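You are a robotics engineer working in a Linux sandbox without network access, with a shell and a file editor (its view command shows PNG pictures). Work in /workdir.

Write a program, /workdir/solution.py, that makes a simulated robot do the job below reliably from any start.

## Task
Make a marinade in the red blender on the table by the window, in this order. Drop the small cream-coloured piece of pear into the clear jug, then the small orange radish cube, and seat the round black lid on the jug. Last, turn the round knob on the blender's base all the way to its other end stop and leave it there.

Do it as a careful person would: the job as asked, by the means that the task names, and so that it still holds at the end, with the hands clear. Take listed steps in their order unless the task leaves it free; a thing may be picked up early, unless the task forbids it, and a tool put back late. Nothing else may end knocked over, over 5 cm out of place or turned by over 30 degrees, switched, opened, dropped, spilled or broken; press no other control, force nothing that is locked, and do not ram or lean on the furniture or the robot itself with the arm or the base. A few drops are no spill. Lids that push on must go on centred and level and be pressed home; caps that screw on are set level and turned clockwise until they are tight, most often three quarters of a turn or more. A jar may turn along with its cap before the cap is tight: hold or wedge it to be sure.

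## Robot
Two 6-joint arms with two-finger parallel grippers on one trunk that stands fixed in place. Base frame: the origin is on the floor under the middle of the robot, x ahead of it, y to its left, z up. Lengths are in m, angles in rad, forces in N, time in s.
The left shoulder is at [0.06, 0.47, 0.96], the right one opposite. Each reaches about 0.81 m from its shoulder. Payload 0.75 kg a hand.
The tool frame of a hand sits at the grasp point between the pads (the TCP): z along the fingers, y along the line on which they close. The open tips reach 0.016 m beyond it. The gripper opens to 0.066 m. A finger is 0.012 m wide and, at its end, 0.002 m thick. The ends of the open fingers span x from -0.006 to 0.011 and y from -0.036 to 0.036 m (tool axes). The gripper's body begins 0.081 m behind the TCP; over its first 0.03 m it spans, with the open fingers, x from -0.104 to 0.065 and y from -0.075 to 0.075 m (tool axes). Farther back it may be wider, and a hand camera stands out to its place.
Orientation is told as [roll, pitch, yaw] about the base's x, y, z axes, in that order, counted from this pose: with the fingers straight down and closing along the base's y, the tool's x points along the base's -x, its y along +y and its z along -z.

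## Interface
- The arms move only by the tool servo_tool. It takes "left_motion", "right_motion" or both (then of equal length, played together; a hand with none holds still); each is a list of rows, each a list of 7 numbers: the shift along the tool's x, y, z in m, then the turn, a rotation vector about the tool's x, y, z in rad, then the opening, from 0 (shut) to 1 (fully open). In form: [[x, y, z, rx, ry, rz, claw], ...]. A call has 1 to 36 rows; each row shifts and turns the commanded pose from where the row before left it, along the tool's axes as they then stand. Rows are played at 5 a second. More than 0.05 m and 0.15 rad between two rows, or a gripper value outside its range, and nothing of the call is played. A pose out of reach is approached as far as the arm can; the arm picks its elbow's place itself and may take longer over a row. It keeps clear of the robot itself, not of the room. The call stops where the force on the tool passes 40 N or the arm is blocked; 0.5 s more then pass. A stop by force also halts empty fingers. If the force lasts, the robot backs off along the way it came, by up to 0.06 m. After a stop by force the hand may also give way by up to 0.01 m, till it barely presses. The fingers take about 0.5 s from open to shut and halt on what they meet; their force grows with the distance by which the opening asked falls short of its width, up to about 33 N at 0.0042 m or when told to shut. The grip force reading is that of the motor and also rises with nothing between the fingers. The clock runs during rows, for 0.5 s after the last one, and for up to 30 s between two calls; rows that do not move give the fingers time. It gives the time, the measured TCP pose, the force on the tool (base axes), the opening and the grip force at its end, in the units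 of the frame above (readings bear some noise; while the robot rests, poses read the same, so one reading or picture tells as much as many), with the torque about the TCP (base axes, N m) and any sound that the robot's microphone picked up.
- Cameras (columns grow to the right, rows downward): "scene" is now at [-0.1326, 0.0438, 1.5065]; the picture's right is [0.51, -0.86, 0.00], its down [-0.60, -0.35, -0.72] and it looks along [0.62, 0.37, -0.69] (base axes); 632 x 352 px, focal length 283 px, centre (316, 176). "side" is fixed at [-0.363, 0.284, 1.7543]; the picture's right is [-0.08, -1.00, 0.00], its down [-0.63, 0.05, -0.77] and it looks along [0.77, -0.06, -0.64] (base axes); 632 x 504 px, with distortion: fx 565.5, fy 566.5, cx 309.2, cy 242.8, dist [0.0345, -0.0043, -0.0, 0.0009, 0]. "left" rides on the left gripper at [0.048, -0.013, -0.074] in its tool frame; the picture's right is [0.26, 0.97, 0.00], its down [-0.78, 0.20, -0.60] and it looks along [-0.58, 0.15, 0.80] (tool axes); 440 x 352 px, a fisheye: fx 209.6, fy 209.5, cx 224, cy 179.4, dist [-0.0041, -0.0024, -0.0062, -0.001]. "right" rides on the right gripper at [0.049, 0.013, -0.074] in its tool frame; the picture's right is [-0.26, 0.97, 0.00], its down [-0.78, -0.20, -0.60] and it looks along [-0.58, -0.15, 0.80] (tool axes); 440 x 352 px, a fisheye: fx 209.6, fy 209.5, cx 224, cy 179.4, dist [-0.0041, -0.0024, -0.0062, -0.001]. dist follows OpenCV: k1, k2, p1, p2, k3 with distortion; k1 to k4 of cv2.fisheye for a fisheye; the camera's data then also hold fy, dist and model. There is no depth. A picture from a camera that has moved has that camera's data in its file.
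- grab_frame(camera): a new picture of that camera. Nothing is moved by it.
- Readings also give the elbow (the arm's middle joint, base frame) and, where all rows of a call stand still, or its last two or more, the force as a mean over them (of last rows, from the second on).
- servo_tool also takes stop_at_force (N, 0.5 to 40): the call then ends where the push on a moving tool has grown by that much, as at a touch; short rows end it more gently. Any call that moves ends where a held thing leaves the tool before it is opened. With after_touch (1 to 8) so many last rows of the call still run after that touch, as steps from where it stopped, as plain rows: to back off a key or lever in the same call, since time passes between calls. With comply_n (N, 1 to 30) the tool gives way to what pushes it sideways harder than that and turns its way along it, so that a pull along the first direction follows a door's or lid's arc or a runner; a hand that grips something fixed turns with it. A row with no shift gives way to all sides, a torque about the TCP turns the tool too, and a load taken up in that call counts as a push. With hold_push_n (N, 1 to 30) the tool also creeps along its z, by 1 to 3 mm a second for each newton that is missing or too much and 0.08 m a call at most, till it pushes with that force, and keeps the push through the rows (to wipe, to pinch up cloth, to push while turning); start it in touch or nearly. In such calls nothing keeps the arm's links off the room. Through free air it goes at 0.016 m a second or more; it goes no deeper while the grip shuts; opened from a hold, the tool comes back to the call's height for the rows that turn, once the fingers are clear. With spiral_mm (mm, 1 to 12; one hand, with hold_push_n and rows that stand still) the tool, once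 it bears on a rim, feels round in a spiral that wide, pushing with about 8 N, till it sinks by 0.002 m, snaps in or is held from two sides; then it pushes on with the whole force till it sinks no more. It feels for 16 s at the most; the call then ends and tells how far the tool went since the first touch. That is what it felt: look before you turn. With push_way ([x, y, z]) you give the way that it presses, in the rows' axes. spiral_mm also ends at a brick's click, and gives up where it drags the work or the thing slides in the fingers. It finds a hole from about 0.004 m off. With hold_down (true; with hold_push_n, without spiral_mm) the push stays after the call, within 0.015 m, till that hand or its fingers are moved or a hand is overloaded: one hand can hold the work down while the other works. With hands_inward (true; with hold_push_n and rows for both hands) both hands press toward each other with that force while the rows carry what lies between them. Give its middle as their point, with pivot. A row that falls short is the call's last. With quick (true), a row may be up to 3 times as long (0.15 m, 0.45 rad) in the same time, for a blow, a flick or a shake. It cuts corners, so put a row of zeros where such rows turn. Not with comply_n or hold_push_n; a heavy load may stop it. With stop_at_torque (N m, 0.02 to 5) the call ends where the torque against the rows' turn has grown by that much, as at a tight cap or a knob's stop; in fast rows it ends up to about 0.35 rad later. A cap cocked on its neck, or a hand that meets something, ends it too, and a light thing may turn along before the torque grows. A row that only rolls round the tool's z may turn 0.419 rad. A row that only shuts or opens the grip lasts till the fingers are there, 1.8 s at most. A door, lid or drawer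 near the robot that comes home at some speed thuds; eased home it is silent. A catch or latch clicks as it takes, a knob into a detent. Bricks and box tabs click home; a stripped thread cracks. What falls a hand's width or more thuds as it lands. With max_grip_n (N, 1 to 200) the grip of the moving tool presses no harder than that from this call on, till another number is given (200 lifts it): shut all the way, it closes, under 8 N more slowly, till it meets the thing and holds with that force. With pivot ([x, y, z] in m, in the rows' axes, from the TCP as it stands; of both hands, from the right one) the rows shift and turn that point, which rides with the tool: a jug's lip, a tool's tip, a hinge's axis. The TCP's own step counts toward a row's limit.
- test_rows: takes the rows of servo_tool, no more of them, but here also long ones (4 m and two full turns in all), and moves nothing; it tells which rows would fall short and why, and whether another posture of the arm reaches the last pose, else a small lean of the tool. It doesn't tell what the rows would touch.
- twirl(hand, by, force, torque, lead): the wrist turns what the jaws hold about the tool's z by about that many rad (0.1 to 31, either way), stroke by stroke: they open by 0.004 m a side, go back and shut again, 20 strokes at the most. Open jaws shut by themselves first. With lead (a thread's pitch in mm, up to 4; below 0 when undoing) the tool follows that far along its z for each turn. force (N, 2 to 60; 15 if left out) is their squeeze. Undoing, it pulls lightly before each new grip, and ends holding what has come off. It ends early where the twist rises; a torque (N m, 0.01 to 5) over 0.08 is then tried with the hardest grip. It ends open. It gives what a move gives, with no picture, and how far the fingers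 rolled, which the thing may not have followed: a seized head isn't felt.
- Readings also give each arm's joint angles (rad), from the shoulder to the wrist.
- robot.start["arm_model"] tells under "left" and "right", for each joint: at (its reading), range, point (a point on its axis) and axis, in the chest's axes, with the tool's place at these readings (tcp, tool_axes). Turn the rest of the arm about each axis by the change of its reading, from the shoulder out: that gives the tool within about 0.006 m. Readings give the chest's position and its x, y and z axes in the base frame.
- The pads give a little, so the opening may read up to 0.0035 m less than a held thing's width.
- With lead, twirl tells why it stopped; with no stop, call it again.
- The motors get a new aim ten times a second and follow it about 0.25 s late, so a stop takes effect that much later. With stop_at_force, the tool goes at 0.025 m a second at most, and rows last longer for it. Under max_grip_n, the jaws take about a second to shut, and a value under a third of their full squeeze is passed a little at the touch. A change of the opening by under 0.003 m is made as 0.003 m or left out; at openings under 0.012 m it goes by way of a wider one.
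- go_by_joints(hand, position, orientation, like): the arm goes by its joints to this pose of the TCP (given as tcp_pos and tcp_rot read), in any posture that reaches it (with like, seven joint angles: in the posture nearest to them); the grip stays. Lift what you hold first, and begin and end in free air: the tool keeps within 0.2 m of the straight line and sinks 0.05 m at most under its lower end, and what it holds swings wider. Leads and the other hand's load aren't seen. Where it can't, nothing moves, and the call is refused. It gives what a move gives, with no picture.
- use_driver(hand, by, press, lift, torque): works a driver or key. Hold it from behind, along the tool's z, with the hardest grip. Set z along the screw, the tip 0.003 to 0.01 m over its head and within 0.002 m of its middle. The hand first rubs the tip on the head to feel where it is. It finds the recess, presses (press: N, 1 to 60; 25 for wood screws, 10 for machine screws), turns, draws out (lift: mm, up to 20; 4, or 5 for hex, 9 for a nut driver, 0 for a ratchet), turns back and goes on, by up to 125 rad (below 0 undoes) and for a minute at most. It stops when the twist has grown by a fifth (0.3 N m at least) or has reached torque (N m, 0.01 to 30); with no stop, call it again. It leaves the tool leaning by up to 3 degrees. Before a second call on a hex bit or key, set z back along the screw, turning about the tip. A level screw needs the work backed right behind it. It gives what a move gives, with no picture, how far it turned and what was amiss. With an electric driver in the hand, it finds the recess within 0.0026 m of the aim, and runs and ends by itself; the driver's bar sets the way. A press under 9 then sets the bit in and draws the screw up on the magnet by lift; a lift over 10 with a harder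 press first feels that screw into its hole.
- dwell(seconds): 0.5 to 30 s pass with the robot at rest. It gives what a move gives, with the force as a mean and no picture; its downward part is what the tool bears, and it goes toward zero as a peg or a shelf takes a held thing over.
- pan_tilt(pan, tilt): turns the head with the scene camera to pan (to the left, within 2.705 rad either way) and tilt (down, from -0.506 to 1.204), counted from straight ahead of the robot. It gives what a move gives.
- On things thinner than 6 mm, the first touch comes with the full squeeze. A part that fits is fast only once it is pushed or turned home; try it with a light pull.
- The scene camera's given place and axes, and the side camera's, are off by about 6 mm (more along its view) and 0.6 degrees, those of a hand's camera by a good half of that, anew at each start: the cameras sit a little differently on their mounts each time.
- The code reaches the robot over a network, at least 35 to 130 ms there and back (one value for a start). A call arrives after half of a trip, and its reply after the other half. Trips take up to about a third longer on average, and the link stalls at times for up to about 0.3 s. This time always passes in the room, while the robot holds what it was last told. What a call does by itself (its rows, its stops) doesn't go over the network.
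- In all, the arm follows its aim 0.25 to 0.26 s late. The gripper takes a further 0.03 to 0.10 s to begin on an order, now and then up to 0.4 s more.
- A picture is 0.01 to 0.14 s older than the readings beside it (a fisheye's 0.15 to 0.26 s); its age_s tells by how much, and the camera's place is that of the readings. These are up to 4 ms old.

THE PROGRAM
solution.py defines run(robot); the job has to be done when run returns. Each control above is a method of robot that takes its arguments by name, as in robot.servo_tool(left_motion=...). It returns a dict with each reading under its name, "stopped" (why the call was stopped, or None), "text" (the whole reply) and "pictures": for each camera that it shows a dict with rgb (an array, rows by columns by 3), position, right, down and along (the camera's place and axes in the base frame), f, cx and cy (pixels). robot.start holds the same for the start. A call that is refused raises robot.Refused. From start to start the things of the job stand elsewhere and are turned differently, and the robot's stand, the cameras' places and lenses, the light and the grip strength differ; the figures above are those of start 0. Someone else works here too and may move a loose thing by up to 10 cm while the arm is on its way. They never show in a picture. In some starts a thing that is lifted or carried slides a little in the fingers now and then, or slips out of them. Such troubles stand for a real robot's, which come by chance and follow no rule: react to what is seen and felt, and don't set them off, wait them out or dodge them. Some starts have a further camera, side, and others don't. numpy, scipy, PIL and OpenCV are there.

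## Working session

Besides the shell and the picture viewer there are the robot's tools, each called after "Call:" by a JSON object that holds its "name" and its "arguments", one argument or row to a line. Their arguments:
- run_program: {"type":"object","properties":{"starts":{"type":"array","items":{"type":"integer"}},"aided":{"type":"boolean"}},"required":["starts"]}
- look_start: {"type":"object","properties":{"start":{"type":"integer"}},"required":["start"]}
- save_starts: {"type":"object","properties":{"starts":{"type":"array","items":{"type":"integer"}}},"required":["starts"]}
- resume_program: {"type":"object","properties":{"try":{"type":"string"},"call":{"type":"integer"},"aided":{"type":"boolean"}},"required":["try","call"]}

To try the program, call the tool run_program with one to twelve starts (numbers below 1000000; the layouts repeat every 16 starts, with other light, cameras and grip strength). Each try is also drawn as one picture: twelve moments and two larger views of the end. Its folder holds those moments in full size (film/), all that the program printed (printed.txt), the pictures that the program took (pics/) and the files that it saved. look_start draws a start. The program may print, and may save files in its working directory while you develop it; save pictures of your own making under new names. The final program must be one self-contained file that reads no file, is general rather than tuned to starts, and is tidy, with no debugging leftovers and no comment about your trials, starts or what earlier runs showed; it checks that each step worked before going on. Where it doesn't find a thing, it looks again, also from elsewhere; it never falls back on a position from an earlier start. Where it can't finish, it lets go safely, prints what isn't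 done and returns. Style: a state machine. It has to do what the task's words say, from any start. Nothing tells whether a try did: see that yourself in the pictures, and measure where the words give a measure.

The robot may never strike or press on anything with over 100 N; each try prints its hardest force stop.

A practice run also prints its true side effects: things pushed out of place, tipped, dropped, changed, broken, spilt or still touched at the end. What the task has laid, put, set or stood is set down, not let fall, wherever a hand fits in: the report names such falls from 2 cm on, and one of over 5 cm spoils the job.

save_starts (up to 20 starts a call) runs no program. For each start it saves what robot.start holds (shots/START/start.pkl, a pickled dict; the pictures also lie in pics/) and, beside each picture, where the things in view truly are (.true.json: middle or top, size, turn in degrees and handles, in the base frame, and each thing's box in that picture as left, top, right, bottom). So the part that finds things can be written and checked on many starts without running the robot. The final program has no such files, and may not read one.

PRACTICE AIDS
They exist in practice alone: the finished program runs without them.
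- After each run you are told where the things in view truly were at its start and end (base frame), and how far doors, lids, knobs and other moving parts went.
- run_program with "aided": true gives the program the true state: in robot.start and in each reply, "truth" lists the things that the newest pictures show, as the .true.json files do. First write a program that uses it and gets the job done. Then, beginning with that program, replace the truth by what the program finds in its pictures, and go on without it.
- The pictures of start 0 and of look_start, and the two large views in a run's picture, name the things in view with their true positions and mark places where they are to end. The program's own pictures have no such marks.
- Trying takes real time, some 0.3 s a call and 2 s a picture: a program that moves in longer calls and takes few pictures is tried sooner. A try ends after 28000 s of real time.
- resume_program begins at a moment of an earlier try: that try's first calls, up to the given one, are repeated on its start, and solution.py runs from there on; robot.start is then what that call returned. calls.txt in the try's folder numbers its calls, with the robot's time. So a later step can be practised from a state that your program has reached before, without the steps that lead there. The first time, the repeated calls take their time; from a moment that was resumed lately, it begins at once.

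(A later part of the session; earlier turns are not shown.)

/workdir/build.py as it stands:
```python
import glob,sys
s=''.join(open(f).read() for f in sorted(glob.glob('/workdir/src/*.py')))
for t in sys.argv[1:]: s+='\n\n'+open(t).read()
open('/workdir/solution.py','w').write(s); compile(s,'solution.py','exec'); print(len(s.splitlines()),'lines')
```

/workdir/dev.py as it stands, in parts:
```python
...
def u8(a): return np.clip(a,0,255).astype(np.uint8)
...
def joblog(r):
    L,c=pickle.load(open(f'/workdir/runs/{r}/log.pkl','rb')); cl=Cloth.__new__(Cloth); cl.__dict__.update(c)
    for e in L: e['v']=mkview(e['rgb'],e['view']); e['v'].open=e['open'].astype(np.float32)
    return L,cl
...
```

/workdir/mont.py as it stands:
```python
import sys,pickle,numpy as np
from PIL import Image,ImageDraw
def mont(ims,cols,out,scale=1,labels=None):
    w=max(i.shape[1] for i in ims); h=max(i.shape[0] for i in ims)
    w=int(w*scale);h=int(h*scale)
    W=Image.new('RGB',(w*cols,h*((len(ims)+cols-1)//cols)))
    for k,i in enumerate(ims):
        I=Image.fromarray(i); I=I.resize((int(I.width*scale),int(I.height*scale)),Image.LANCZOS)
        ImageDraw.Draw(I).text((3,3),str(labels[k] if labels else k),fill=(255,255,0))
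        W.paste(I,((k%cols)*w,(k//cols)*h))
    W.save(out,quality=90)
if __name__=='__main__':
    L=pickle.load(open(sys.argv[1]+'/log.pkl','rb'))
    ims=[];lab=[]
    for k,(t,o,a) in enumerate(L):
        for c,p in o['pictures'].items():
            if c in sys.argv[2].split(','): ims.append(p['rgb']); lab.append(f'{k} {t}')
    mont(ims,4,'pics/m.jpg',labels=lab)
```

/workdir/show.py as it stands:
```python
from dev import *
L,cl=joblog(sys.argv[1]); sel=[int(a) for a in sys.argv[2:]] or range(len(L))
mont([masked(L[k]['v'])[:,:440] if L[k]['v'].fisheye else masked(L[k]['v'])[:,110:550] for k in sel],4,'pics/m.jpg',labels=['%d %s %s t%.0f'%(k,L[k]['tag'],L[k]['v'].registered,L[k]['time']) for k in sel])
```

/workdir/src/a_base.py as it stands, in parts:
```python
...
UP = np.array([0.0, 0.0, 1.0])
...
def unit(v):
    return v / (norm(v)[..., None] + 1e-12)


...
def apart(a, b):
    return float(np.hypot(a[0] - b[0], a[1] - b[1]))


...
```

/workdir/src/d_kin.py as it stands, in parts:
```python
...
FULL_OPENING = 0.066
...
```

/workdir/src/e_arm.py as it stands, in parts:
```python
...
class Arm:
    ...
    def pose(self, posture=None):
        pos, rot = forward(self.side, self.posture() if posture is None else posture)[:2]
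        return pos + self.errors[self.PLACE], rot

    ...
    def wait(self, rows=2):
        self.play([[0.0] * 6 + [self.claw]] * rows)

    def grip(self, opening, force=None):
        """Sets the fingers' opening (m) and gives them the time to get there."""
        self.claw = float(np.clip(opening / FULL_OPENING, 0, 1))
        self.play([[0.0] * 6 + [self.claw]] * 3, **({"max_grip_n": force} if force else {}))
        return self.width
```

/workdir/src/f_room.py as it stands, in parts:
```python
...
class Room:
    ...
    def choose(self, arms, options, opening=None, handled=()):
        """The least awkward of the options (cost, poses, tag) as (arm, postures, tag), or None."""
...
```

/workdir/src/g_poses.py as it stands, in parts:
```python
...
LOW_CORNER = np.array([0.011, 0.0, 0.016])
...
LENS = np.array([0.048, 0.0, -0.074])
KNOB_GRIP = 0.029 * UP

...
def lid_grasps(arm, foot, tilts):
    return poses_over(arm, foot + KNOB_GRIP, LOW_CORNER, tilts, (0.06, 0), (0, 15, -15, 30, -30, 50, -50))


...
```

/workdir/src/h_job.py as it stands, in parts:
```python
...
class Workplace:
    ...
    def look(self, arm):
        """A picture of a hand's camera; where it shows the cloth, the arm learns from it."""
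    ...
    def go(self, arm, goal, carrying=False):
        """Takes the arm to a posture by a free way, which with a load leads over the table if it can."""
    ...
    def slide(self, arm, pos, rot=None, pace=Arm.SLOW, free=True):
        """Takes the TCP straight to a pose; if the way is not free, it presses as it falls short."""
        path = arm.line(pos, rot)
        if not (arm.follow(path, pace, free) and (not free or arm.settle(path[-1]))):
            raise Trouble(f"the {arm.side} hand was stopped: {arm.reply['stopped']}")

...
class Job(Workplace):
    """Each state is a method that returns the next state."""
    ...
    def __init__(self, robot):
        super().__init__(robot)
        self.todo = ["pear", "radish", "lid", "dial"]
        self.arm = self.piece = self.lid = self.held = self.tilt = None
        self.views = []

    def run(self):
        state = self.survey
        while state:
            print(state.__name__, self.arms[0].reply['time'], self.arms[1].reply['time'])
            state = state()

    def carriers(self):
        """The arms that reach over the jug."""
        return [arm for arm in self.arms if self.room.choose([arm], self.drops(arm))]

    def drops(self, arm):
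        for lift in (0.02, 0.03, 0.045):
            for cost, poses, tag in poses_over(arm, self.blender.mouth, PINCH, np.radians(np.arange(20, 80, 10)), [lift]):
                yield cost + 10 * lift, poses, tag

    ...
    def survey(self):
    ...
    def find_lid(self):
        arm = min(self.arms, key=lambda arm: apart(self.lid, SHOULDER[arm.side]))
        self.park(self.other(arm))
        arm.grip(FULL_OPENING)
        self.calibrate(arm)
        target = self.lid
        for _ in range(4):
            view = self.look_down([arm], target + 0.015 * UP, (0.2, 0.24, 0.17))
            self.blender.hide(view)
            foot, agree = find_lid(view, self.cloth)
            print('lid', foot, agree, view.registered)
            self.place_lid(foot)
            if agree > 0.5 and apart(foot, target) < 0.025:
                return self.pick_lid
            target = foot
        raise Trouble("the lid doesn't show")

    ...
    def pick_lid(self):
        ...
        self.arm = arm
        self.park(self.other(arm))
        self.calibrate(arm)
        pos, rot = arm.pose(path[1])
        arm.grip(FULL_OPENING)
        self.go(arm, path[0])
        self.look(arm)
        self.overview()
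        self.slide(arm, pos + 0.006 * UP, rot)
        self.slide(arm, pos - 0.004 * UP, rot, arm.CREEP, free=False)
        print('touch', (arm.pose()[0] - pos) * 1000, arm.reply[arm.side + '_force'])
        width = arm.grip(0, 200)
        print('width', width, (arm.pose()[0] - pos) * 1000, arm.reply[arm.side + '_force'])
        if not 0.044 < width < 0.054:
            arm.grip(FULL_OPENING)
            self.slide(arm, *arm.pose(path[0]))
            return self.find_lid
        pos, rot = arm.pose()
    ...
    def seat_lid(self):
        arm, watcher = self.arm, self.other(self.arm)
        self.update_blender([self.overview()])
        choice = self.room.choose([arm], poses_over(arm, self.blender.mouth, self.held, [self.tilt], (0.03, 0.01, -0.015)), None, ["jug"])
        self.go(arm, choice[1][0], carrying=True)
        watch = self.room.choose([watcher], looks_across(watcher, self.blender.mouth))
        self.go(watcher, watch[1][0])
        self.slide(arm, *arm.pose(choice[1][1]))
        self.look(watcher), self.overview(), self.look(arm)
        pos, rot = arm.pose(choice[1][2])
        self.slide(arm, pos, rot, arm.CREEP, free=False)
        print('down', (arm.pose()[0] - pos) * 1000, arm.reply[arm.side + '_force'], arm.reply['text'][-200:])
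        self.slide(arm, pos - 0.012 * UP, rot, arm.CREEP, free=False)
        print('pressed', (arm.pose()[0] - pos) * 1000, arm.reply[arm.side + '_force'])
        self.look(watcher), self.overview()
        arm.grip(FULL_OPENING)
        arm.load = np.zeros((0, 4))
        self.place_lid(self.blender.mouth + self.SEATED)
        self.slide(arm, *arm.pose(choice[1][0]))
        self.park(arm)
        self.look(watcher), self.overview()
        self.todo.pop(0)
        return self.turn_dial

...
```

View /workdir/pics/m.jpg

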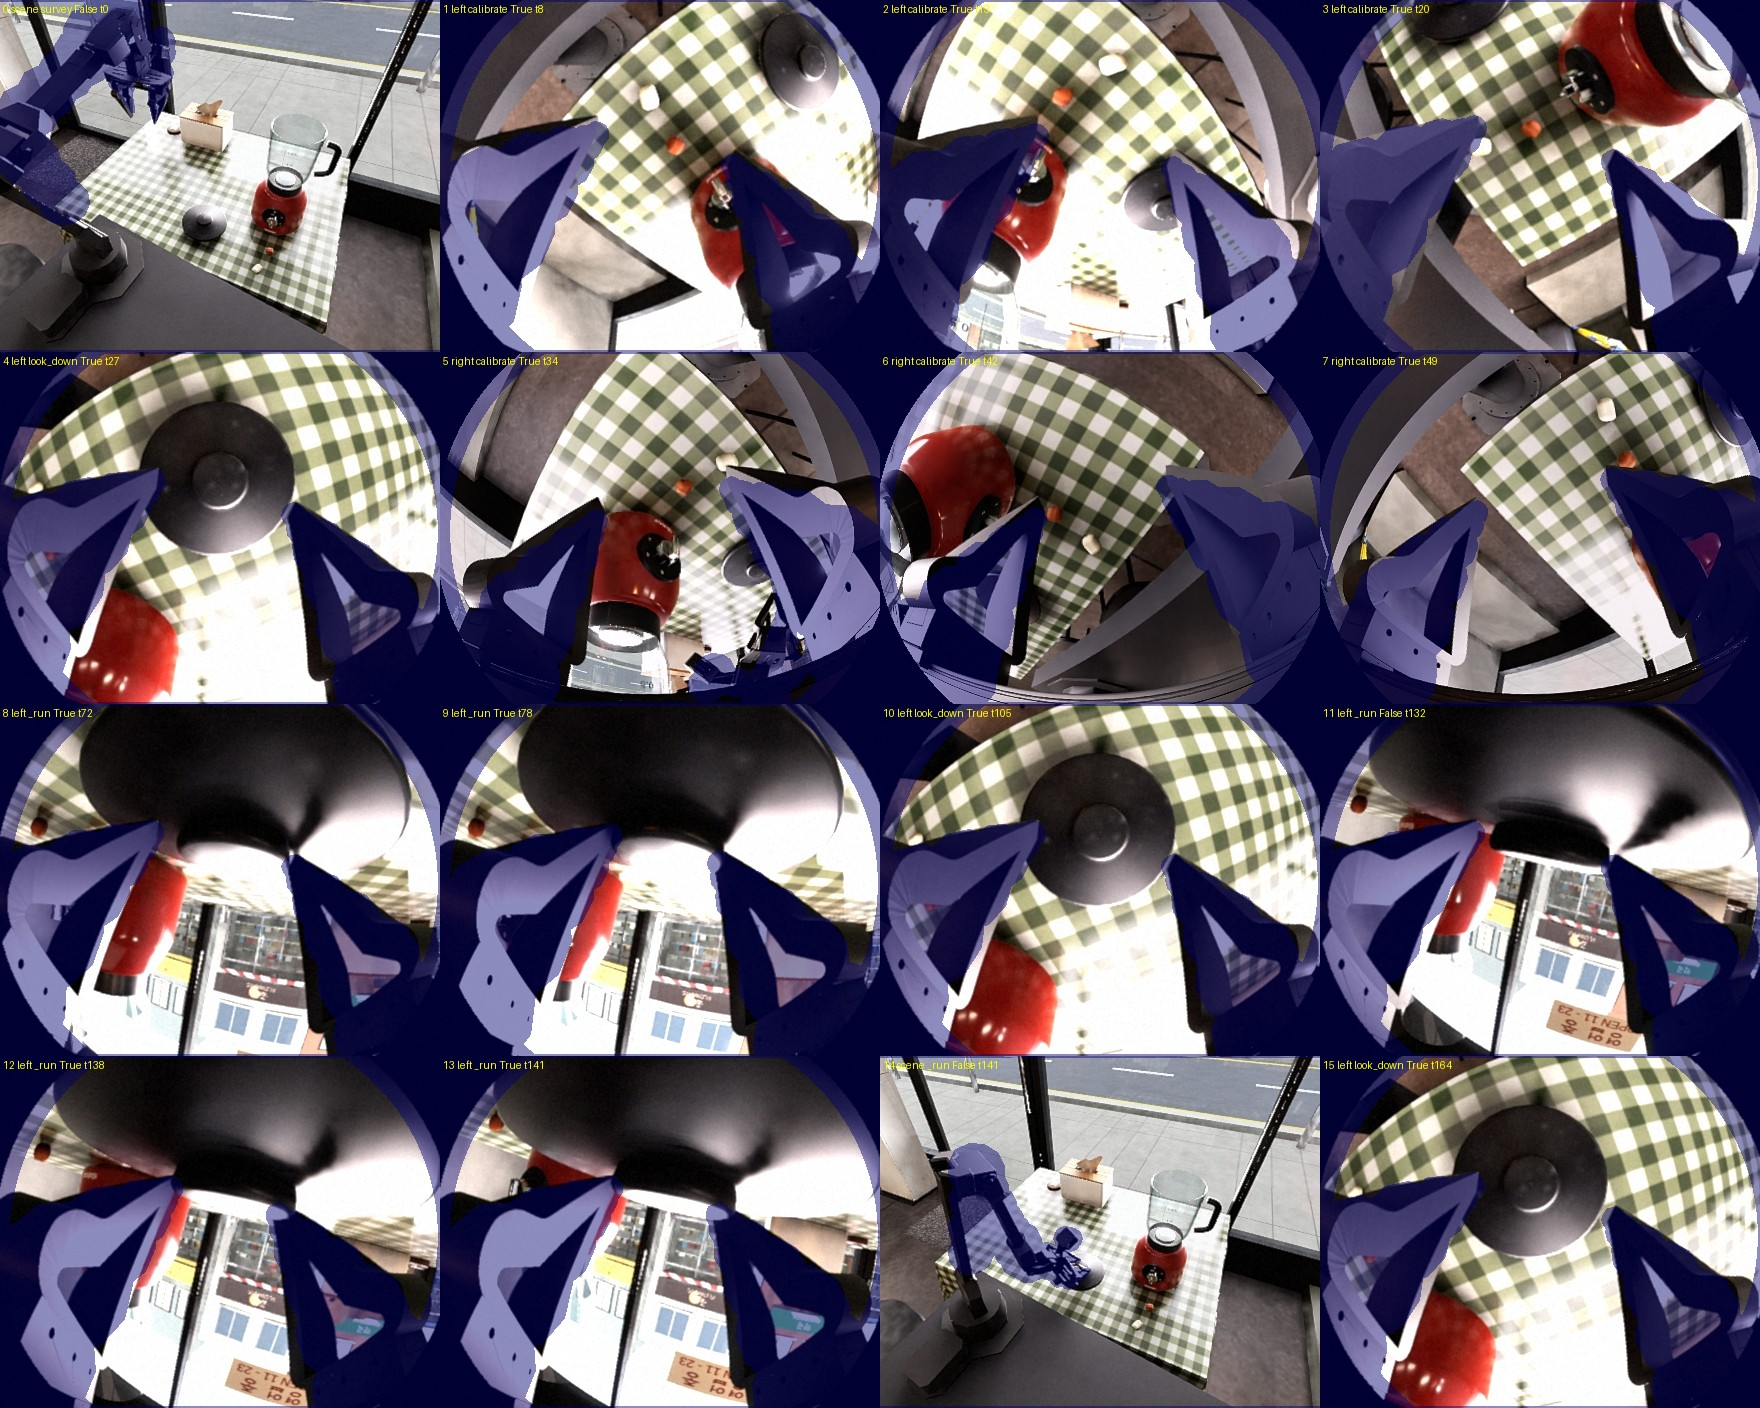

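```bash
cd /workdir && cat > t_g.py <<'E'
from dev import *
L,cl=joblog('011_start0')
ims=[]
for k in (8,9,11,12):
    v=L[k]['v']; im=(np.clip(v.rgb/255,0,1)**0.5*255)[60:220,120:340]
    ims.append(u8(cv2.resize(im,None,fx=4,fy=4,interpolation=cv2.INTER_CUBIC)))
mont(ims,2,'pics/m.jpg',labels=['8','9','11','12'])
E
python3 t_g.py
```

```text
(no output)
```

View /workdir/pics/m.jpg

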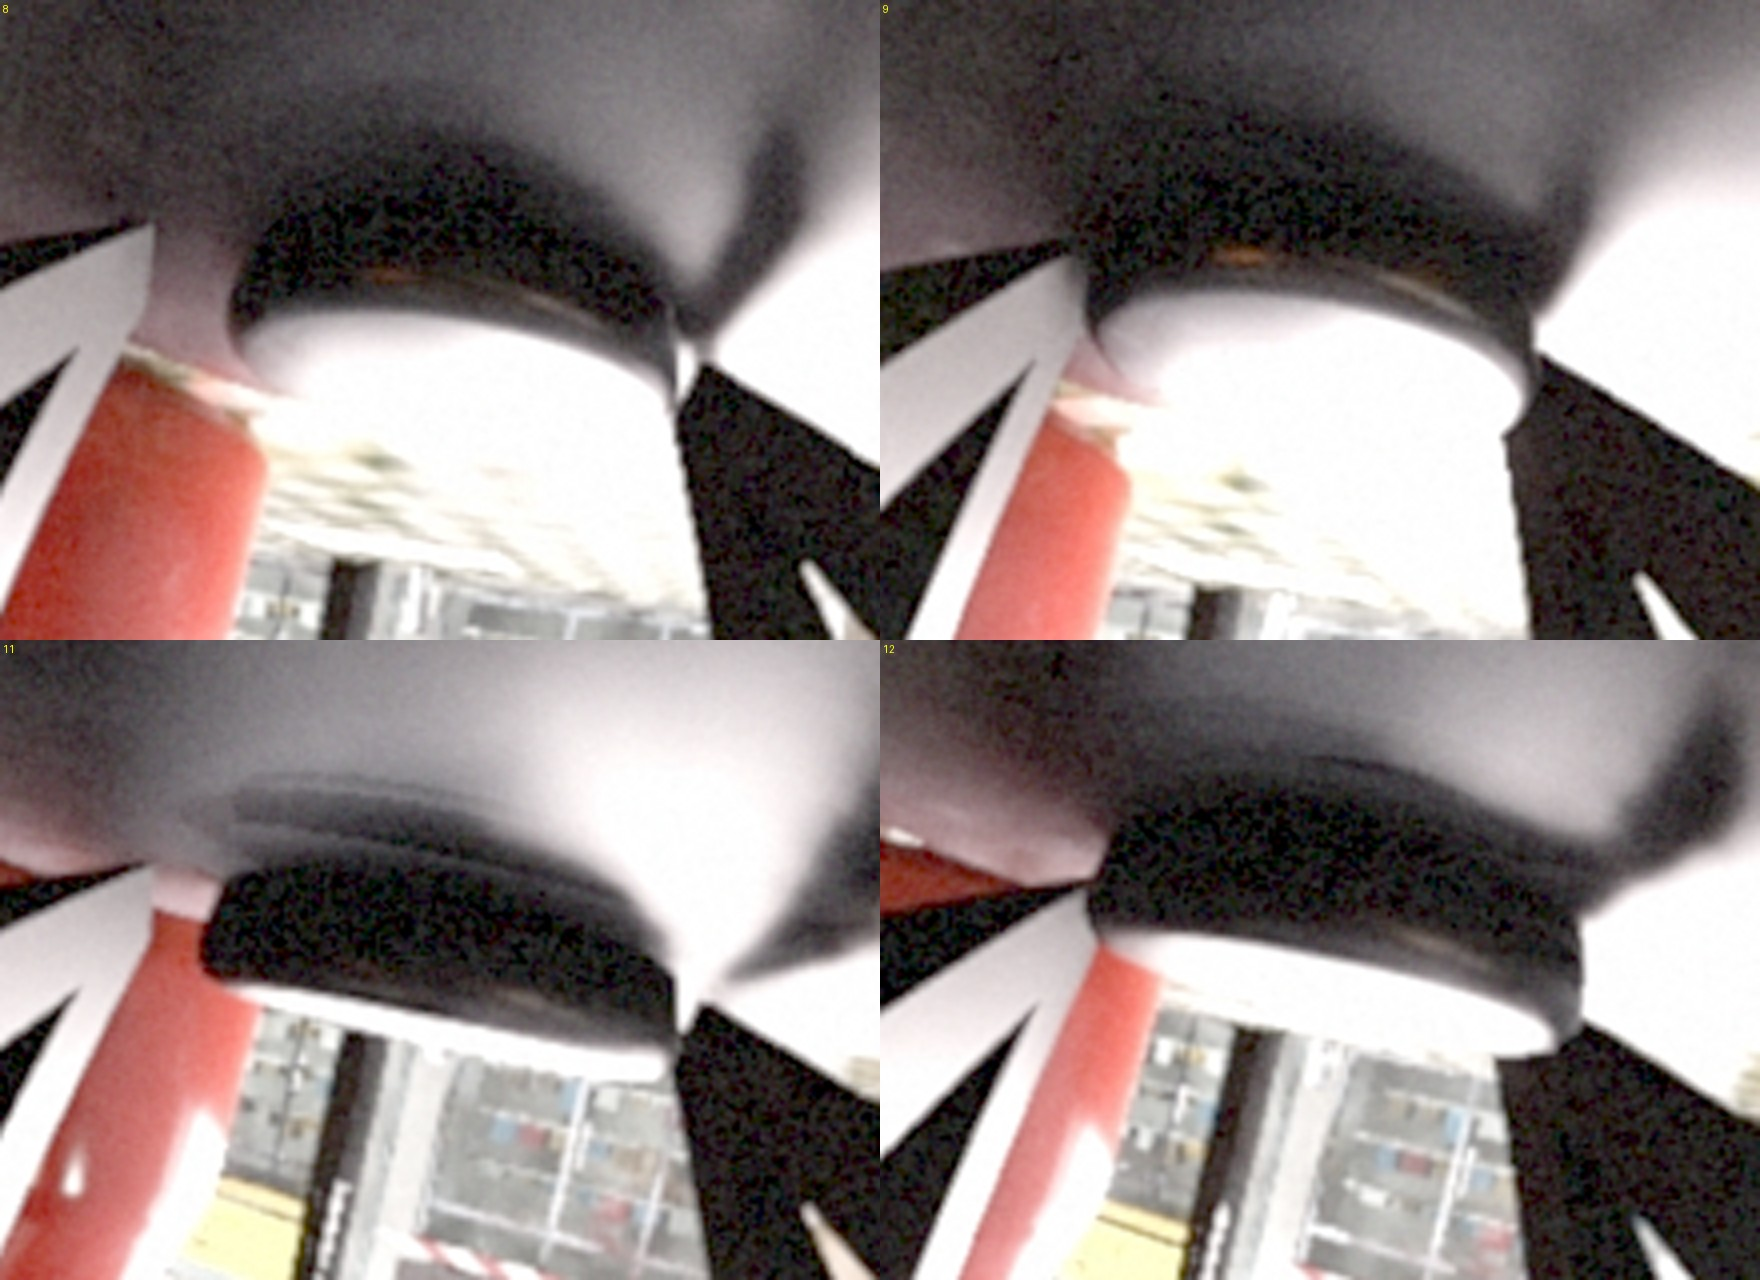

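```bash
cd /workdir && cat > exp/touch.py <<'E'
def _run(self):
    self.survey(); self.todo=['lid','dial']; self.find_lid()
    arm=self.arms[0]
    cases=[(55,0),(45,-6),(35,0),(55,-6),(45,6),(35,-6),(55,6),(45,0),(35,6),(65,0),(65,8),(45,-11),(35,-11)]
    for tilt,d in cases:
        ch=self.room.choose([arm], lid_grasps(arm, self.lid, [np.radians(tilt)]), FULL_OPENING, ["lid"])
        if ch is None: print(tilt,d,'none'); continue
        path=ch[1]
        pos,rot=arm.pose(path[1]); fw=unit(rot[:,2]*(1,1,0)); sd=np.cross(UP,fw); B=np.array([fw,sd,UP]).T
        pos=pos+d*0.001*fw-0.004*UP
        self.go(arm,path[0])
        self.slide(arm,pos+0.008*UP,rot)
        self.slide(arm,pos-0.003*UP,rot,arm.CREEP,False)
        c=lambda:(((arm.pose()[0]+arm.pose()[1]@LOW_CORNER-self.lid)@B)*1000).round(1)
        c0=c(); w=arm.grip(0,200); c1=c(); p,R=arm.pose()
        try:
            self.slide(arm,p+0.03*UP,rot); w2=arm.width; arm.wait(5); v=self.look(arm)
            t=[t for t in self.robot._truth if 'lid' in t['name']][0]
            print(tilt,d,'HELD',c0,c1,w,w2,arm.width,'tilt',t['tilt'],'corner-handle',((arm.pose()[0]+rot@LOW_CORNER-t['handles'][0])@B*1000).round(1),arm.reply['left_grip_force'])
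            self.slide(arm,p+0.004*UP,rot); self.slide(arm,p-0.004*UP,rot,arm.CREEP,False)
        except Trouble as t: print(tilt,d,'LOST',c0,c1,w,arm.width,c())
        arm.grip(0.066); self.slide(arm,*arm.pose(path[0])); self.find_lid()
Job.run=_run
E
python3 build.py exp/log.py exp/touch.py
```

```text
1501 lines
```

Call:
{"name": "run_program", "arguments": {
  "starts": [0,2],
  "aided": true
}}

```text
start 0: the program ran to its end; ended at 475 s after 315 calls; force stops 0; side effects: none; picture: runs/012_start0/film.png
truly, at the start (base frame, m): pear piece middle [0.291, 0.122, 0.759], turned -16.0 degrees; blender jug middle [0.511, 0.121, 1.003], turned -85.0 degrees; radish cube middle [0.362, 0.113, 0.76], turned 23.0 degrees; blender lid middle [0.354, 0.336, 0.769], turned 72.0 degrees; blender speed dial middle [0.416, 0.137, 0.835], turned to 0.0 degrees (shut 0.0, open 120.0)
truly, at the end (base frame, m): pear piece middle [0.291, 0.122, 0.759], turned -16.0 degrees; blender jug middle [0.511, 0.121, 1.003], turned -85.0 degrees; radish cube middle [0.362, 0.113, 0.76], turned 23.0 degrees; blender lid middle [0.495, 0.334, 0.769], turned 51.0 degrees; blender speed dial middle [0.416, 0.137, 0.835], turned to 0.0 degrees (shut 0.0, open 120.0); blender drive middle [0.508, 0.146, 0.896], turned to 0.0 degrees (shut 0.0, open 180.0); blender middle [0.508, 0.146, 0.825], turned -85.0 degrees; standing tissue middle [0.761, 0.551, 0.9], turned -85.0 degrees; bamboo tissue box cover middle [0.769, 0.569, 0.879], turned -85.0 degrees; cloth napkin middle [0.807, 0.191, 0.751], its own corners [[0.844, 0.275, 0.751], [0.843, 0.274, 0.752], [0.855, 0.116, 0.751], [0.856, 0.117, 0.751]], 52% lying open; tissue box middle [0.769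, 0.569, 0.812], turned -85.0 degrees
truly, parts that move: blender speed dial turns from 0 (shut) to 120 (open) degrees: 0 at the start, 0 to 0 on the way, 0 at the end; blender drive turns from 0 (shut) to 180 (open) degrees: 0 at the start, 0 to 0 on the way, 0 at the end
lid [0.3516 0.3383 0.75  ] 0.8380524814062785 True
55 0 HELD [ 0.1  1.3 23.1] [ 0.8  1.3 22.7] 0.0 0.0 0.0 tilt 0 corner-handle [-78.4 -37.3  17.5] 24.3
lid [0.4397 0.3404 0.75  ] 0.5506642727089355 True
lid [0.4372 0.341  0.75  ] 0.8144110179279557 True
45 -6 HELD [-4.4 -0.1 24.7] [-3.8 -0.4 24.9] 0.0504 0.0504 0.0504 tilt 0 corner-handle [-11.3   2.1  -8.2] 33.1
lid [0.4441 0.3406 0.75  ] 0.6979900019478151 True
35 0 HELD [ 1.1 -1.2 24.4] [ 1.6  0.4 24.6] 0.0508 0.0508 0.0508 tilt 0 corner-handle [-5.   1.  -8.8] 32.5
lid [0.4508 0.3442 0.75  ] 0.808545303902239 True
55 -6 HELD [-3.1  0.5 24.5] [-3.   0.4 24.5] 0.0508 0.0508 0.0508 tilt 0 corner-handle [-6.5  1.4 -9.2] 33.0
lid [0.4531 0.3438 0.75  ] 0.8610699824967449 True
45 6 HELD [ 7.1  0.8 24.3] [ 7.6  1.3 24.3] 0.05 0.05 0.05 tilt 0 corner-handle [ 3.   2.2 -9.3] 32.6
lid [0.4572 0.3439 0.75  ] 0.8294927034451401 True
35 -6 HELD [-4.5  0.5 24.4] [-4.3  0.  24.5] 0.0504 0.0504 0.0504 tilt 1 corner-handle [-10.2   1.9  -8. ] 32.9
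lid [0.4629 0.3459 0.75  ] 0.79513203266279 True
55 6 HELD [ 8.1 -0.6 24.3] [ 9.4  0.7 24.3] 0.0497 0.0497 0.0497 tilt 1 corner-handle [ 4.5  1.8 -8.6] 32.5
lid [0.4674 0.3465 0.75  ] 0.8599777058311074 True
45 0 HELD [ 1.8  0.1 24.5] [ 3.2  0.  24.5] 0.05 0.05 0.05 tilt 0 corner-handle [-3.1  1.6 -8.3] 32.6
lid [0.4741 0.3479 0.75  ] 0.755831944091956 True
35 6 HELD [ 8.  -1.6 24.4] [ 8.  -1.5 24.4] 0.0493 0.0493 0.0493 tilt 0 corner-handle [ 4.4  1.5 -8.8] 33.0
lid [0.4785 0.3494 0.75  ] 0.7819104030066678 True
   !! stopped servo_tool stopped in row 5 (left hand): the held thing left the tool; the commanded pose is now the measured one 357.0
65 0 LOST [ 0.6 -7.7 24. ] [ 1.4 -8.2 24. ] 0.05 0.0 [ 1.1 -9.  54.1]
lid [0.4775 0.3346 0.75  ] 0.8249579113843054 True
65 8 HELD [10.7 -0.5 25. ] [11.1  0.4 24.7] 0.0497 0.0497 0.0497 tilt 1 corner-handle [ 7.8  2.4 -8. ] 32.6
lid [0.4797 0.3339 0.75  ] 0.7868398115918531 True
45 -11 HELD [-9.8  0.8 24.3] [-8.3  1.5 24.1] 0.0483 0.0483 0.0483 tilt 1 corner-handle [-16.5   1.4  -8.4] 32.9
lid [0.4892 0.3378 0.75  ] 0.7274579744084422 True
35 -11 HELD [-8.5 -1.1 24.4] [-8.  -0.8 24.4] 0.05 0.0497 0.0497 tilt 0 corner-handle [-13.3   1.8  -8.6] 32.1
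lid [0.4921 0.3367 0.75  ] 0.8377487192867958 True
cpu 14 [('left', [1, 0, -4, 0, -27, -70, -9, 1, -1, -2, 2, 3, 6, -3, -1]), ('right', [0, 0, 0, 0, 0, 0, 0, 0, 0, 0, 0, 0, 0, 0, 0])]

start 2: the program ran to its end; ended at 497 s after 316 calls; force stops 0; side effects: none; picture: runs/012_start2/film.png
truly, at the start (base frame, m): pear piece middle [0.294, 0.178, 0.759], turned -164.0 degrees; blender jug middle [0.515, 0.08, 1.003], turned -93.0 degrees; radish cube middle [0.352, 0.074, 0.76], turned 13.0 degrees; blender lid middle [0.493, 0.302, 0.769], turned -160.0 degrees; blender speed dial middle [0.424, 0.11, 0.835], turned to 0.0 degrees (shut 0.0, open 120.0)
truly, at the end (base frame, m): pear piece middle [0.294, 0.178, 0.759], turned -164.0 degrees; blender jug middle [0.515, 0.08, 1.003], turned -93.0 degrees; radish cube middle [0.352, 0.074, 0.76], turned 13.0 degrees; blender lid middle [0.533, 0.278, 0.769], turned -166.0 degrees; blender speed dial middle [0.424, 0.11, 0.835], turned to 0.0 degrees (shut 0.0, open 120.0); blender drive middle [0.517, 0.105, 0.896], turned to 0.0 degrees (shut 0.0, open 180.0); blender middle [0.517, 0.105, 0.825], turned -93.0 degrees; standing tissue middle [0.826, 0.398, 0.9], turned -93.0 degrees; bamboo tissue box cover middle [0.836, 0.415, 0.879], turned -93.0 degrees; tissue box middle [0.836, 0.415, 0.812], turned -93.0 degrees; cloth napkin middle [0.815, 0.036, 0.751], its own corners [[0.864, 0.113, 0.751], [0.863, 0.112, 0.752], [0.85, -0.046, 0.751], [0.852, -0.045, 0.751]], 52% lying open
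truly, parts that move: blender speed dial turns from 0 (shut) to 120 (open) degrees: 0 at the start, 0 to 0 on the way, 0 at the end; blender drive turns from 0 (shut) to 180 (open) degrees: 0 at the start, 0 to 0 on the way, 0 at the end
lid [0.4957 0.3048 0.75  ] 0.7721186352873693 True
55 0 HELD [ 2.8 -1.  24.2] [ 3.1 -1.  24.3] 0.0497 0.0497 0.0497 tilt 0 corner-handle [ 4.8  3.6 -9. ] 33.3
lid [0.4989 0.3015 0.75  ] 0.5986089152901989 True
45 -6 HELD [-6.1  0.1 24. ] [-5.9 -0.4 24.1] 0.0499 0.0499 0.0499 tilt 0 corner-handle [-4.5  3.3 -8.2] 32.4
lid [0.5007 0.2986 0.75  ] 0.7931568127595137 True
35 0 HELD [ 0.7  0.4 24.8] [ 2.9  0.7 25. ] 0.0506 0.0506 0.0506 tilt 0 corner-handle [ 0.8  3.  -7.6] 32.9
lid [0.504  0.2945 0.75  ] 0.7719937774108747 True
55 -6 HELD [-4.   0.6 24.1] [-3.3 -0.2 24.4] 0.0496 0.0496 0.0496 tilt 0 corner-handle [-2.9  3.2 -8.5] 33.0
lid [0.5065 0.2929 0.75  ] 0.7332959212304937 True
45 6 HELD [ 7.6  1.  24.3] [ 7.9  0.9 24.2] 0.0493 0.0493 0.0493 tilt 0 corner-handle [ 6.6  3.4 -8.7] 33.1
lid [0.5118 0.2906 0.75  ] 0.568678469525689 True
35 -6 HELD [-3.8 -0.9 25.9] [-3.6 -0.1 25.8] 0.0504 0.0504 0.0504 tilt 3 corner-handle [-2.   3.9 -7. ] 32.7
lid [0.5167 0.2908 0.75  ] 0.6283224788852777 True
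55 6 HELD [ 7.3 -0.6 24. ] [ 7.9 -0.7 24.1] 0.0493 0.0493 0.0493 tilt 0 corner-handle [ 9.2  3.  -9. ] 33.3
lid [0.5181 0.2905 0.75  ] 0.6690902875743676 True
45 0 HELD [-0.   1.2 24.2] [ 0.4  1.5 24.3] 0.0503 0.0503 0.0503 tilt 1 corner-handle [ 0.2  3.3 -8.5] 33.0
lid [0.5218 0.2885 0.75  ] 0.537728926203984 True
35 6 HELD [ 8.2 -1.2 24.5] [ 8.6 -0.5 24.7] 0.0484 0.0484 0.0484 tilt 0 corner-handle [ 9.4  3.7 -7.7] 33.2
lid [0.5258 0.2896 0.75  ] 0.6334307917217433 True
65 0 HELD [ 0.9  1.2 24.2] [ 1.4  1.5 24.1] 0.0504 0.0504 0.0504 tilt 0 corner-handle [ 2.5  3.8 -8.7] 32.9
lid [0.5284 0.2895 0.75  ] 0.5731040496530059 True
65 8 HELD [10.3 -1.3 24.2] [10.7 -1.2 24.2] 0.0485 0.0485 0.0485 tilt 1 corner-handle [13.   3.5 -8.8] 32.9
lid [0.5291 0.2861 0.75  ] 0.5847053462046862 True
45 -11 HELD [-9.8 -0.2 24.1] [-9.7 -1.  24.1] 0.05 0.05 0.05 tilt 0 corner-handle [-9.6  4.  -9.1] 33.1
lid [0.5331 0.2825 0.75  ] 0.46776427696374895 True
lid [0.534  0.2822 0.75  ] 0.6133517409064041 True
35 -11 HELD [-10.1  -0.1  24.5] [-9.1  0.1 24.5] 0.0504 0.0504 0.0504 tilt 0 corner-handle [-7.9  3.4 -8.7] 33.0
lid [0.5375 0.2803 0.75  ] 0.6078902271468813 True
cpu 17 [('left', [-7, 2, -4, 27, 36, -62, 8, 2, 0, -2, 2, 0, -5, -3, -1]), ('right', [0, 0, 0, 0, 0, 0, 0, 0, 0, 0, 0, 0, 0, 0, 0])]
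```

```bash
cd /workdir
python3 - <<'E'
import re
p='src/g_poses.py'; s=open(p).read(); s=s.replace("KNOB_GRIP = 0.029 * UP","KNOB_GRIP = 0.0245 * UP"); open(p,'w').write(s)
p='src/h_job.py'; s=open(p).read()
s=s.replace("""        self.slide(arm, pos + 0.006 * UP, rot)
        self.slide(arm, pos - 0.004 * UP, rot, arm.CREEP, free=False)""","""        self.slide(arm, pos + 0.008 * UP, rot)
        self.slide(arm, pos - 0.002 * UP, rot, arm.CREEP, free=False)""")
s=s.replace("if agree > 0.5 and apart(foot, target) < 0.025","if agree > 0.4 and apart(foot, target) < 0.025")
s=s.replace("""            state = state()
""","""            try:
                state = state()
            except Trouble as trouble:
                print(trouble)
                self.setbacks += 1
                if self.setbacks > 3 or self.todo[0] != "lid":
                    raise
                self.arm.load = np.zeros((0, 4))
                state = self.find_lid
""").replace("        self.views = []\n\n    def run","        self.views = []\n        self.setbacks = 0\n\n    def run")
open(p,'w').write(s)
E
cat > exp/skip.py <<'E'
_sv=Job.survey
def _survey(self):
    _sv(self); self.todo=['lid','dial']; return self.find_lid
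Job.survey=_survey
E
python3 build.py exp/log.py exp/skip.py
```

```text
1491 lines
```

Call:
{"name": "run_program", "arguments": {
  "starts": [2],
  "aided": true
}}

```text
start 2: the program ran to its end; ended at 48 s after 28 calls; force stops 0; side effects: blender lid is still touched; picture: runs/013_start2/film.png
truly, at the start (base frame, m): pear piece middle [0.294, 0.178, 0.759], turned -164.0 degrees; blender jug middle [0.515, 0.08, 1.003], turned -93.0 degrees; radish cube middle [0.352, 0.074, 0.76], turned 13.0 degrees; blender lid middle [0.493, 0.302, 0.769], turned -160.0 degrees; blender speed dial middle [0.424, 0.11, 0.835], turned to 0.0 degrees (shut 0.0, open 120.0)
truly, at the end (base frame, m): pear piece middle [0.294, 0.178, 0.759], turned -164.0 degrees; blender jug middle [0.515, 0.08, 1.003], turned -93.0 degrees; radish cube middle [0.352, 0.074, 0.76], turned 13.0 degrees; blender lid middle [0.49, 0.302, 0.829], turned -161.0 degrees; blender speed dial middle [0.424, 0.11, 0.835], turned to 0.0 degrees (shut 0.0, open 120.0); blender middle [0.517, 0.105, 0.825], turned -93.0 degrees; blender drive middle [0.517, 0.105, 0.896], turned to 0.0 degrees (shut 0.0, open 180.0); standing tissue middle [0.826, 0.398, 0.9], turned -93.0 degrees; bamboo tissue box cover middle [0.836, 0.415, 0.879], turned -93.0 degrees; tissue box middle [0.836, 0.415, 0.812], turned -93.0 degrees; cloth napkin middle [0.815, 0.036, 0.751], its own corners [[0.864, 0.113, 0.751], [0.863, 0.112, 0.752], [0.85, -0.046, 0.751], [0.852, -0.045, 0.751]], 52% lying open
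truly, parts that move: blender speed dial turns from 0 (shut) to 120 (open) degrees: 0 at the start, 0 to 0 on the way, 0 at the end; blender drive turns from 0 (shut) to 180 (open) degrees: 0 at the start, 0 to 0 on the way, 0 at the end
_survey 0.0 0.0
find_lid 0.0 0.0
lid [0.4956 0.3046 0.75  ] 0.7572401854185358 True
pick_lid 30.9 0.0
[(np.float64(1.09), 'left', 35), (np.float64(0.59), 'left', 40), (np.float64(0.42), 'left', 45), (np.float64(0.45), 'left', 50), (np.float64(0.5), 'left', 55), (np.float64(0.62), 'left', 60), (np.float64(1.31), 'left', 65)]
touch [ 2.9749 -0.9338 -0.0181] [-7.6, 4.0, 8.3]
width 0.0496 [ 3.3794 -0.8619 -0.1271] [-9.0, 3.8, 6.6]
seat_lid 47.4 0.0
Traceback (most recent call last):
  File "solution.py", line 1481, in run
    try: job.run()
         ~~~~~~~^^
  File "solution.py", line 1208, in run
    state = state()
  File "solution.py", line 1401, in seat_lid
    self.go(arm, choice[1][0], carrying=True)
                 ~~~~~~^^^
TypeError: 'NoneType' object is not subscriptable
Traceback (most recent call last):
  File "solution.py", line 1481, in run
    try: job.run()
         ~~~~~~~^^
  File "solution.py", line 1208, in run
    state = state()
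  File "solution.py", line 1401, in seat_lid
    self.go(arm, choice[1][0], carrying=True)
                 ~~~~~~^^^
TypeError: 'NoneType' object is not subscriptable

cpu 8 [('left', [-6, 0, -2, 27, 36, -60, 7, 1, 0, -2, 2, 0, -4, -3, -1]), ('right', [0, 0, 0, 0, 0, 0, 0, 0, 0, 0, 0, 0, 0, 0, 0])]
```

```bash
cd /workdir && sed -i 's/(0.03, 0.01, -0.015)), None, \["jug"\])/(0.03, 0.01, -0.015)), None, ["jug", "handle"])/' src/h_job.py && python3 build.py exp/log.py exp/skip.py
```

```text
1491 lines
```

Call:
{"name": "run_program", "arguments": {
  "starts": [2],
  "aided": true
}}

```text
start 2: the program ran to its end; ended at 157 s after 90 calls; force stops 0; side effects: none; picture: runs/014_start2/film.png
truly, at the start (base frame, m): pear piece middle [0.294, 0.178, 0.759], turned -164.0 degrees; blender jug middle [0.515, 0.08, 1.003], turned -93.0 degrees; radish cube middle [0.352, 0.074, 0.76], turned 13.0 degrees; blender lid middle [0.493, 0.302, 0.769], turned -160.0 degrees; blender speed dial middle [0.424, 0.11, 0.835], turned to 0.0 degrees (shut 0.0, open 120.0)
truly, at the end (base frame, m): pear piece middle [0.294, 0.178, 0.759], turned -164.0 degrees; blender jug middle [0.515, 0.08, 1.003], turned -93.0 degrees; radish cube middle [0.352, 0.074, 0.76], turned 13.0 degrees; blender lid middle [0.518, 0.106, 1.112], turned -178.0 degrees; blender speed dial middle [0.424, 0.111, 0.835], turned to 120.0 degrees (shut 0.0, open 120.0)
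truly, parts that move: blender speed dial turns from 0 (shut) to 120 (open) degrees: 0 at the start, 0 to 120 on the way, 120 at the end; blender drive turns from 0 (shut) to 180 (open) degrees: 0 at the start, 0 to 66335.8 on the way, 66335.8 at the end
967]
chest position: [0.0001, 0.0, 0.96]
chest axes: [[1.0, 0.0, 0.0], [0.0, 1.0, 0.0], [0.0, 0.0, 1.0]]
head pan, tilt: [0.202, 0.897]
pressed [-1.6275  0.8787  2.5775] [16.0, -12.0, 13.2]
turn_dial 80.6 81.4
dial left 70.0 25.004116408457055 [[-1.13  0.43  2.25 -1.04 -0.88 -0.24]
 [-1.04  0.55  2.11 -0.95 -0.83 -0.25]
 [-1.07  0.55  2.03 -1.23 -0.81  0.25]
 [-1.1   0.58  1.94 -1.47 -0.87  0.72]
 [-1.14  0.64  1.84 -1.62 -0.99  1.11]
 [-1.16  0.71  1.74 -1.7  -1.14  1.44]
 [-1.27  0.64  1.78 -1.79 -1.21  1.45]]
width 0.0321 [ 0.8741 -1.0182 -2.2429]
stroke True 0.0319 [ 0.     0.003  0.001 -0.001 -0.001 -0.004] time: 112.5
left_tcp_pos: [0.4104, 0.125, 0.8383]
left_tcp_rot: [1.012, -0.742, -0.9]
left_force: [-4.6, 11.6, 3.8]
left_ft_torque: [-0.13, 0.2, -0.34]
left_grip_width: 0.0319
left_grip_force: 10.4
left_joint angles: [1.157, 0.71, 0.0, 1.747, 1.73, -1.175, -1.496]
left_elbow: [0.157, 0.25, 1.1489]
right_tcp_pos: [0.2985, -0.4621, 1.1588]
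right_tcp_rot: [0.049, 0.009, -0.024]
right_force: [11.5, 0.0, 8.2]
right_ft_torque: [0.04, -0.33, 0.05]
right_grip_width: 0.066
right_grip_force: 0.0
right_joint angles: [-0.007, -0.34, 0.0, 1.588, 0.051, 1.904, 0.033]
right_elbow: [0.0159, -0.4699, 1.263]
left joints allow a turn about the tool's z of: [1.571, -4.538]
chest position: [0.0001, 0.0, 0.96]
chest axes: [[1.0, 0.0, 0.0], [0.0, 1.0, 0.0], [0.0, 0.0, 1.0]]
head pan, tilt: [0.202, 0.897]
   ~ 113.9 heard: click
width 0.0319 [-0.5816 -0.9341 -2.3512]
   ~ 136.6 heard: click
stroke True 0.0315 [ 0.     0.004  0.001 -0.009  0.002 -0.007] time: 137.6
left_tcp_pos: [0.4097, 0.1257, 0.8368]
left_tcp_rot: [1.0, -0.742, -0.887]
left_force: [-5.1, 14.6, 5.3]
left_ft_torque: [-0.31, 0.23, -0.39]
left_grip_width: 0.0315
left_grip_force: 9.3
left_joint angles: [1.155, 0.71, 0.0, 1.747, 1.738, -1.171, -1.494]
left_elbow: [0.157, 0.2502, 1.1488]
right_tcp_pos: [0.2984, -0.4621, 1.1587]
right_tcp_rot: [0.049, 0.009, -0.024]
right_force: [12.1, 2.0, 8.9]
right_ft_torque: [0.01, -0.3, -0.01]
right_grip_width: 0.066
right_grip_force: 0.0
right_joint angles: [-0.007, -0.34, 0.0, 1.588, 0.051, 1.904, 0.033]
right_elbow: [0.0159, -0.4699, 1.263]
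left joints allow a turn about the tool's z of: [1.571, -4.538]
chest position: [0.0001, 0.0, 0.96]
chest axes: [[1.0, 0.0, 0.0], [0.0, 1.0, 0.0], [0.0, 0.0, 1.0]]
head pan, tilt: [0.202, 0.897]
cpu 12 [('left', [-6, 3, -5, 27, 37, -61, 7, 1, -1, -1, 2, 0, -4, -3, -1]), ('right', [6, 4, 2, -48, -2, -31, 1, 8, 0, -1, 1, 1, 1, 0, 0])]
```

```bash
cd /workdir && grep -v "^left_\|^right_\|^chest\|^head\|joints allow" runs/014_start2/printed.txt | head -40; python3 show.py 014_start2 $(seq 5 22) 2>&1 | tail -3
```

```text
_survey 0.0 0.0
find_lid 0.0 0.0
lid [0.4959 0.3047 0.75  ] 0.613574138172454 True
pick_lid 29.3 0.0
[(np.float64(1.07), 'left', 35), (np.float64(0.59), 'left', 40), (np.float64(0.42), 'left', 45), (np.float64(0.45), 'left', 50), (np.float64(0.5), 'left', 55), (np.float64(0.62), 'left', 60), (np.float64(1.31), 'left', 65)]
touch [ 1.7911 -0.0843 -0.0021] [-6.5, 4.0, 9.1]
width 0.0498 [ 2.4868 -1.3179  0.3043] [-10.2, 3.8, 6.9]
seat_lid 50.0 0.0
down [-0.6371  0.3902  3.0968] [17.2, -14.2, 7.8] .244]
pressed [-1.6275  0.8787  2.5775] [16.0, -12.0, 13.2]
turn_dial 80.6 81.4
dial left 70.0 25.004116408457055 [[-1.13  0.43  2.25 -1.04 -0.88 -0.24]
 [-1.04  0.55  2.11 -0.95 -0.83 -0.25]
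 [-1.07  0.55  2.03 -1.23 -0.81  0.25]
 [-1.1   0.58  1.94 -1.47 -0.87  0.72]
 [-1.14  0.64  1.84 -1.62 -0.99  1.11]
 [-1.16  0.71  1.74 -1.7  -1.14  1.44]
 [-1.27  0.64  1.78 -1.79 -1.21  1.45]]
width 0.0321 [ 0.8741 -1.0182 -2.2429]
stroke True 0.0319 [ 0.     0.003  0.001 -0.001 -0.001 -0.004] time: 112.5
   ~ 113.9 heard: click
width 0.0319 [-0.5816 -0.9341 -2.3512]
   ~ 136.6 heard: click
stroke True 0.0315 [ 0.     0.004  0.001 -0.009  0.002 -0.007] time: 137.6
cpu 12 [('left', [-6, 3, -5, 27, 37, -61, 7, 1, -1, -1, 2, 0, -4, -3, -1]), ('right', [6, 4, 2, -48, -2, -31, 1, 8, 0, -1, 1, 1, 1, 0, 0])]
    mont([masked(L[k]['v'])[:,:440] if L[k]['v'].fisheye else masked(L[k]['v'])[:,110:550] for k in sel],4,'pics/m.jpg',labels=['%d %s %s t%.0f'%(k,L[k]['tag'],L[k]['v'].registered,L[k]['time']) for k in sel])
                                       ~^^^
IndexError: list index out of range
```

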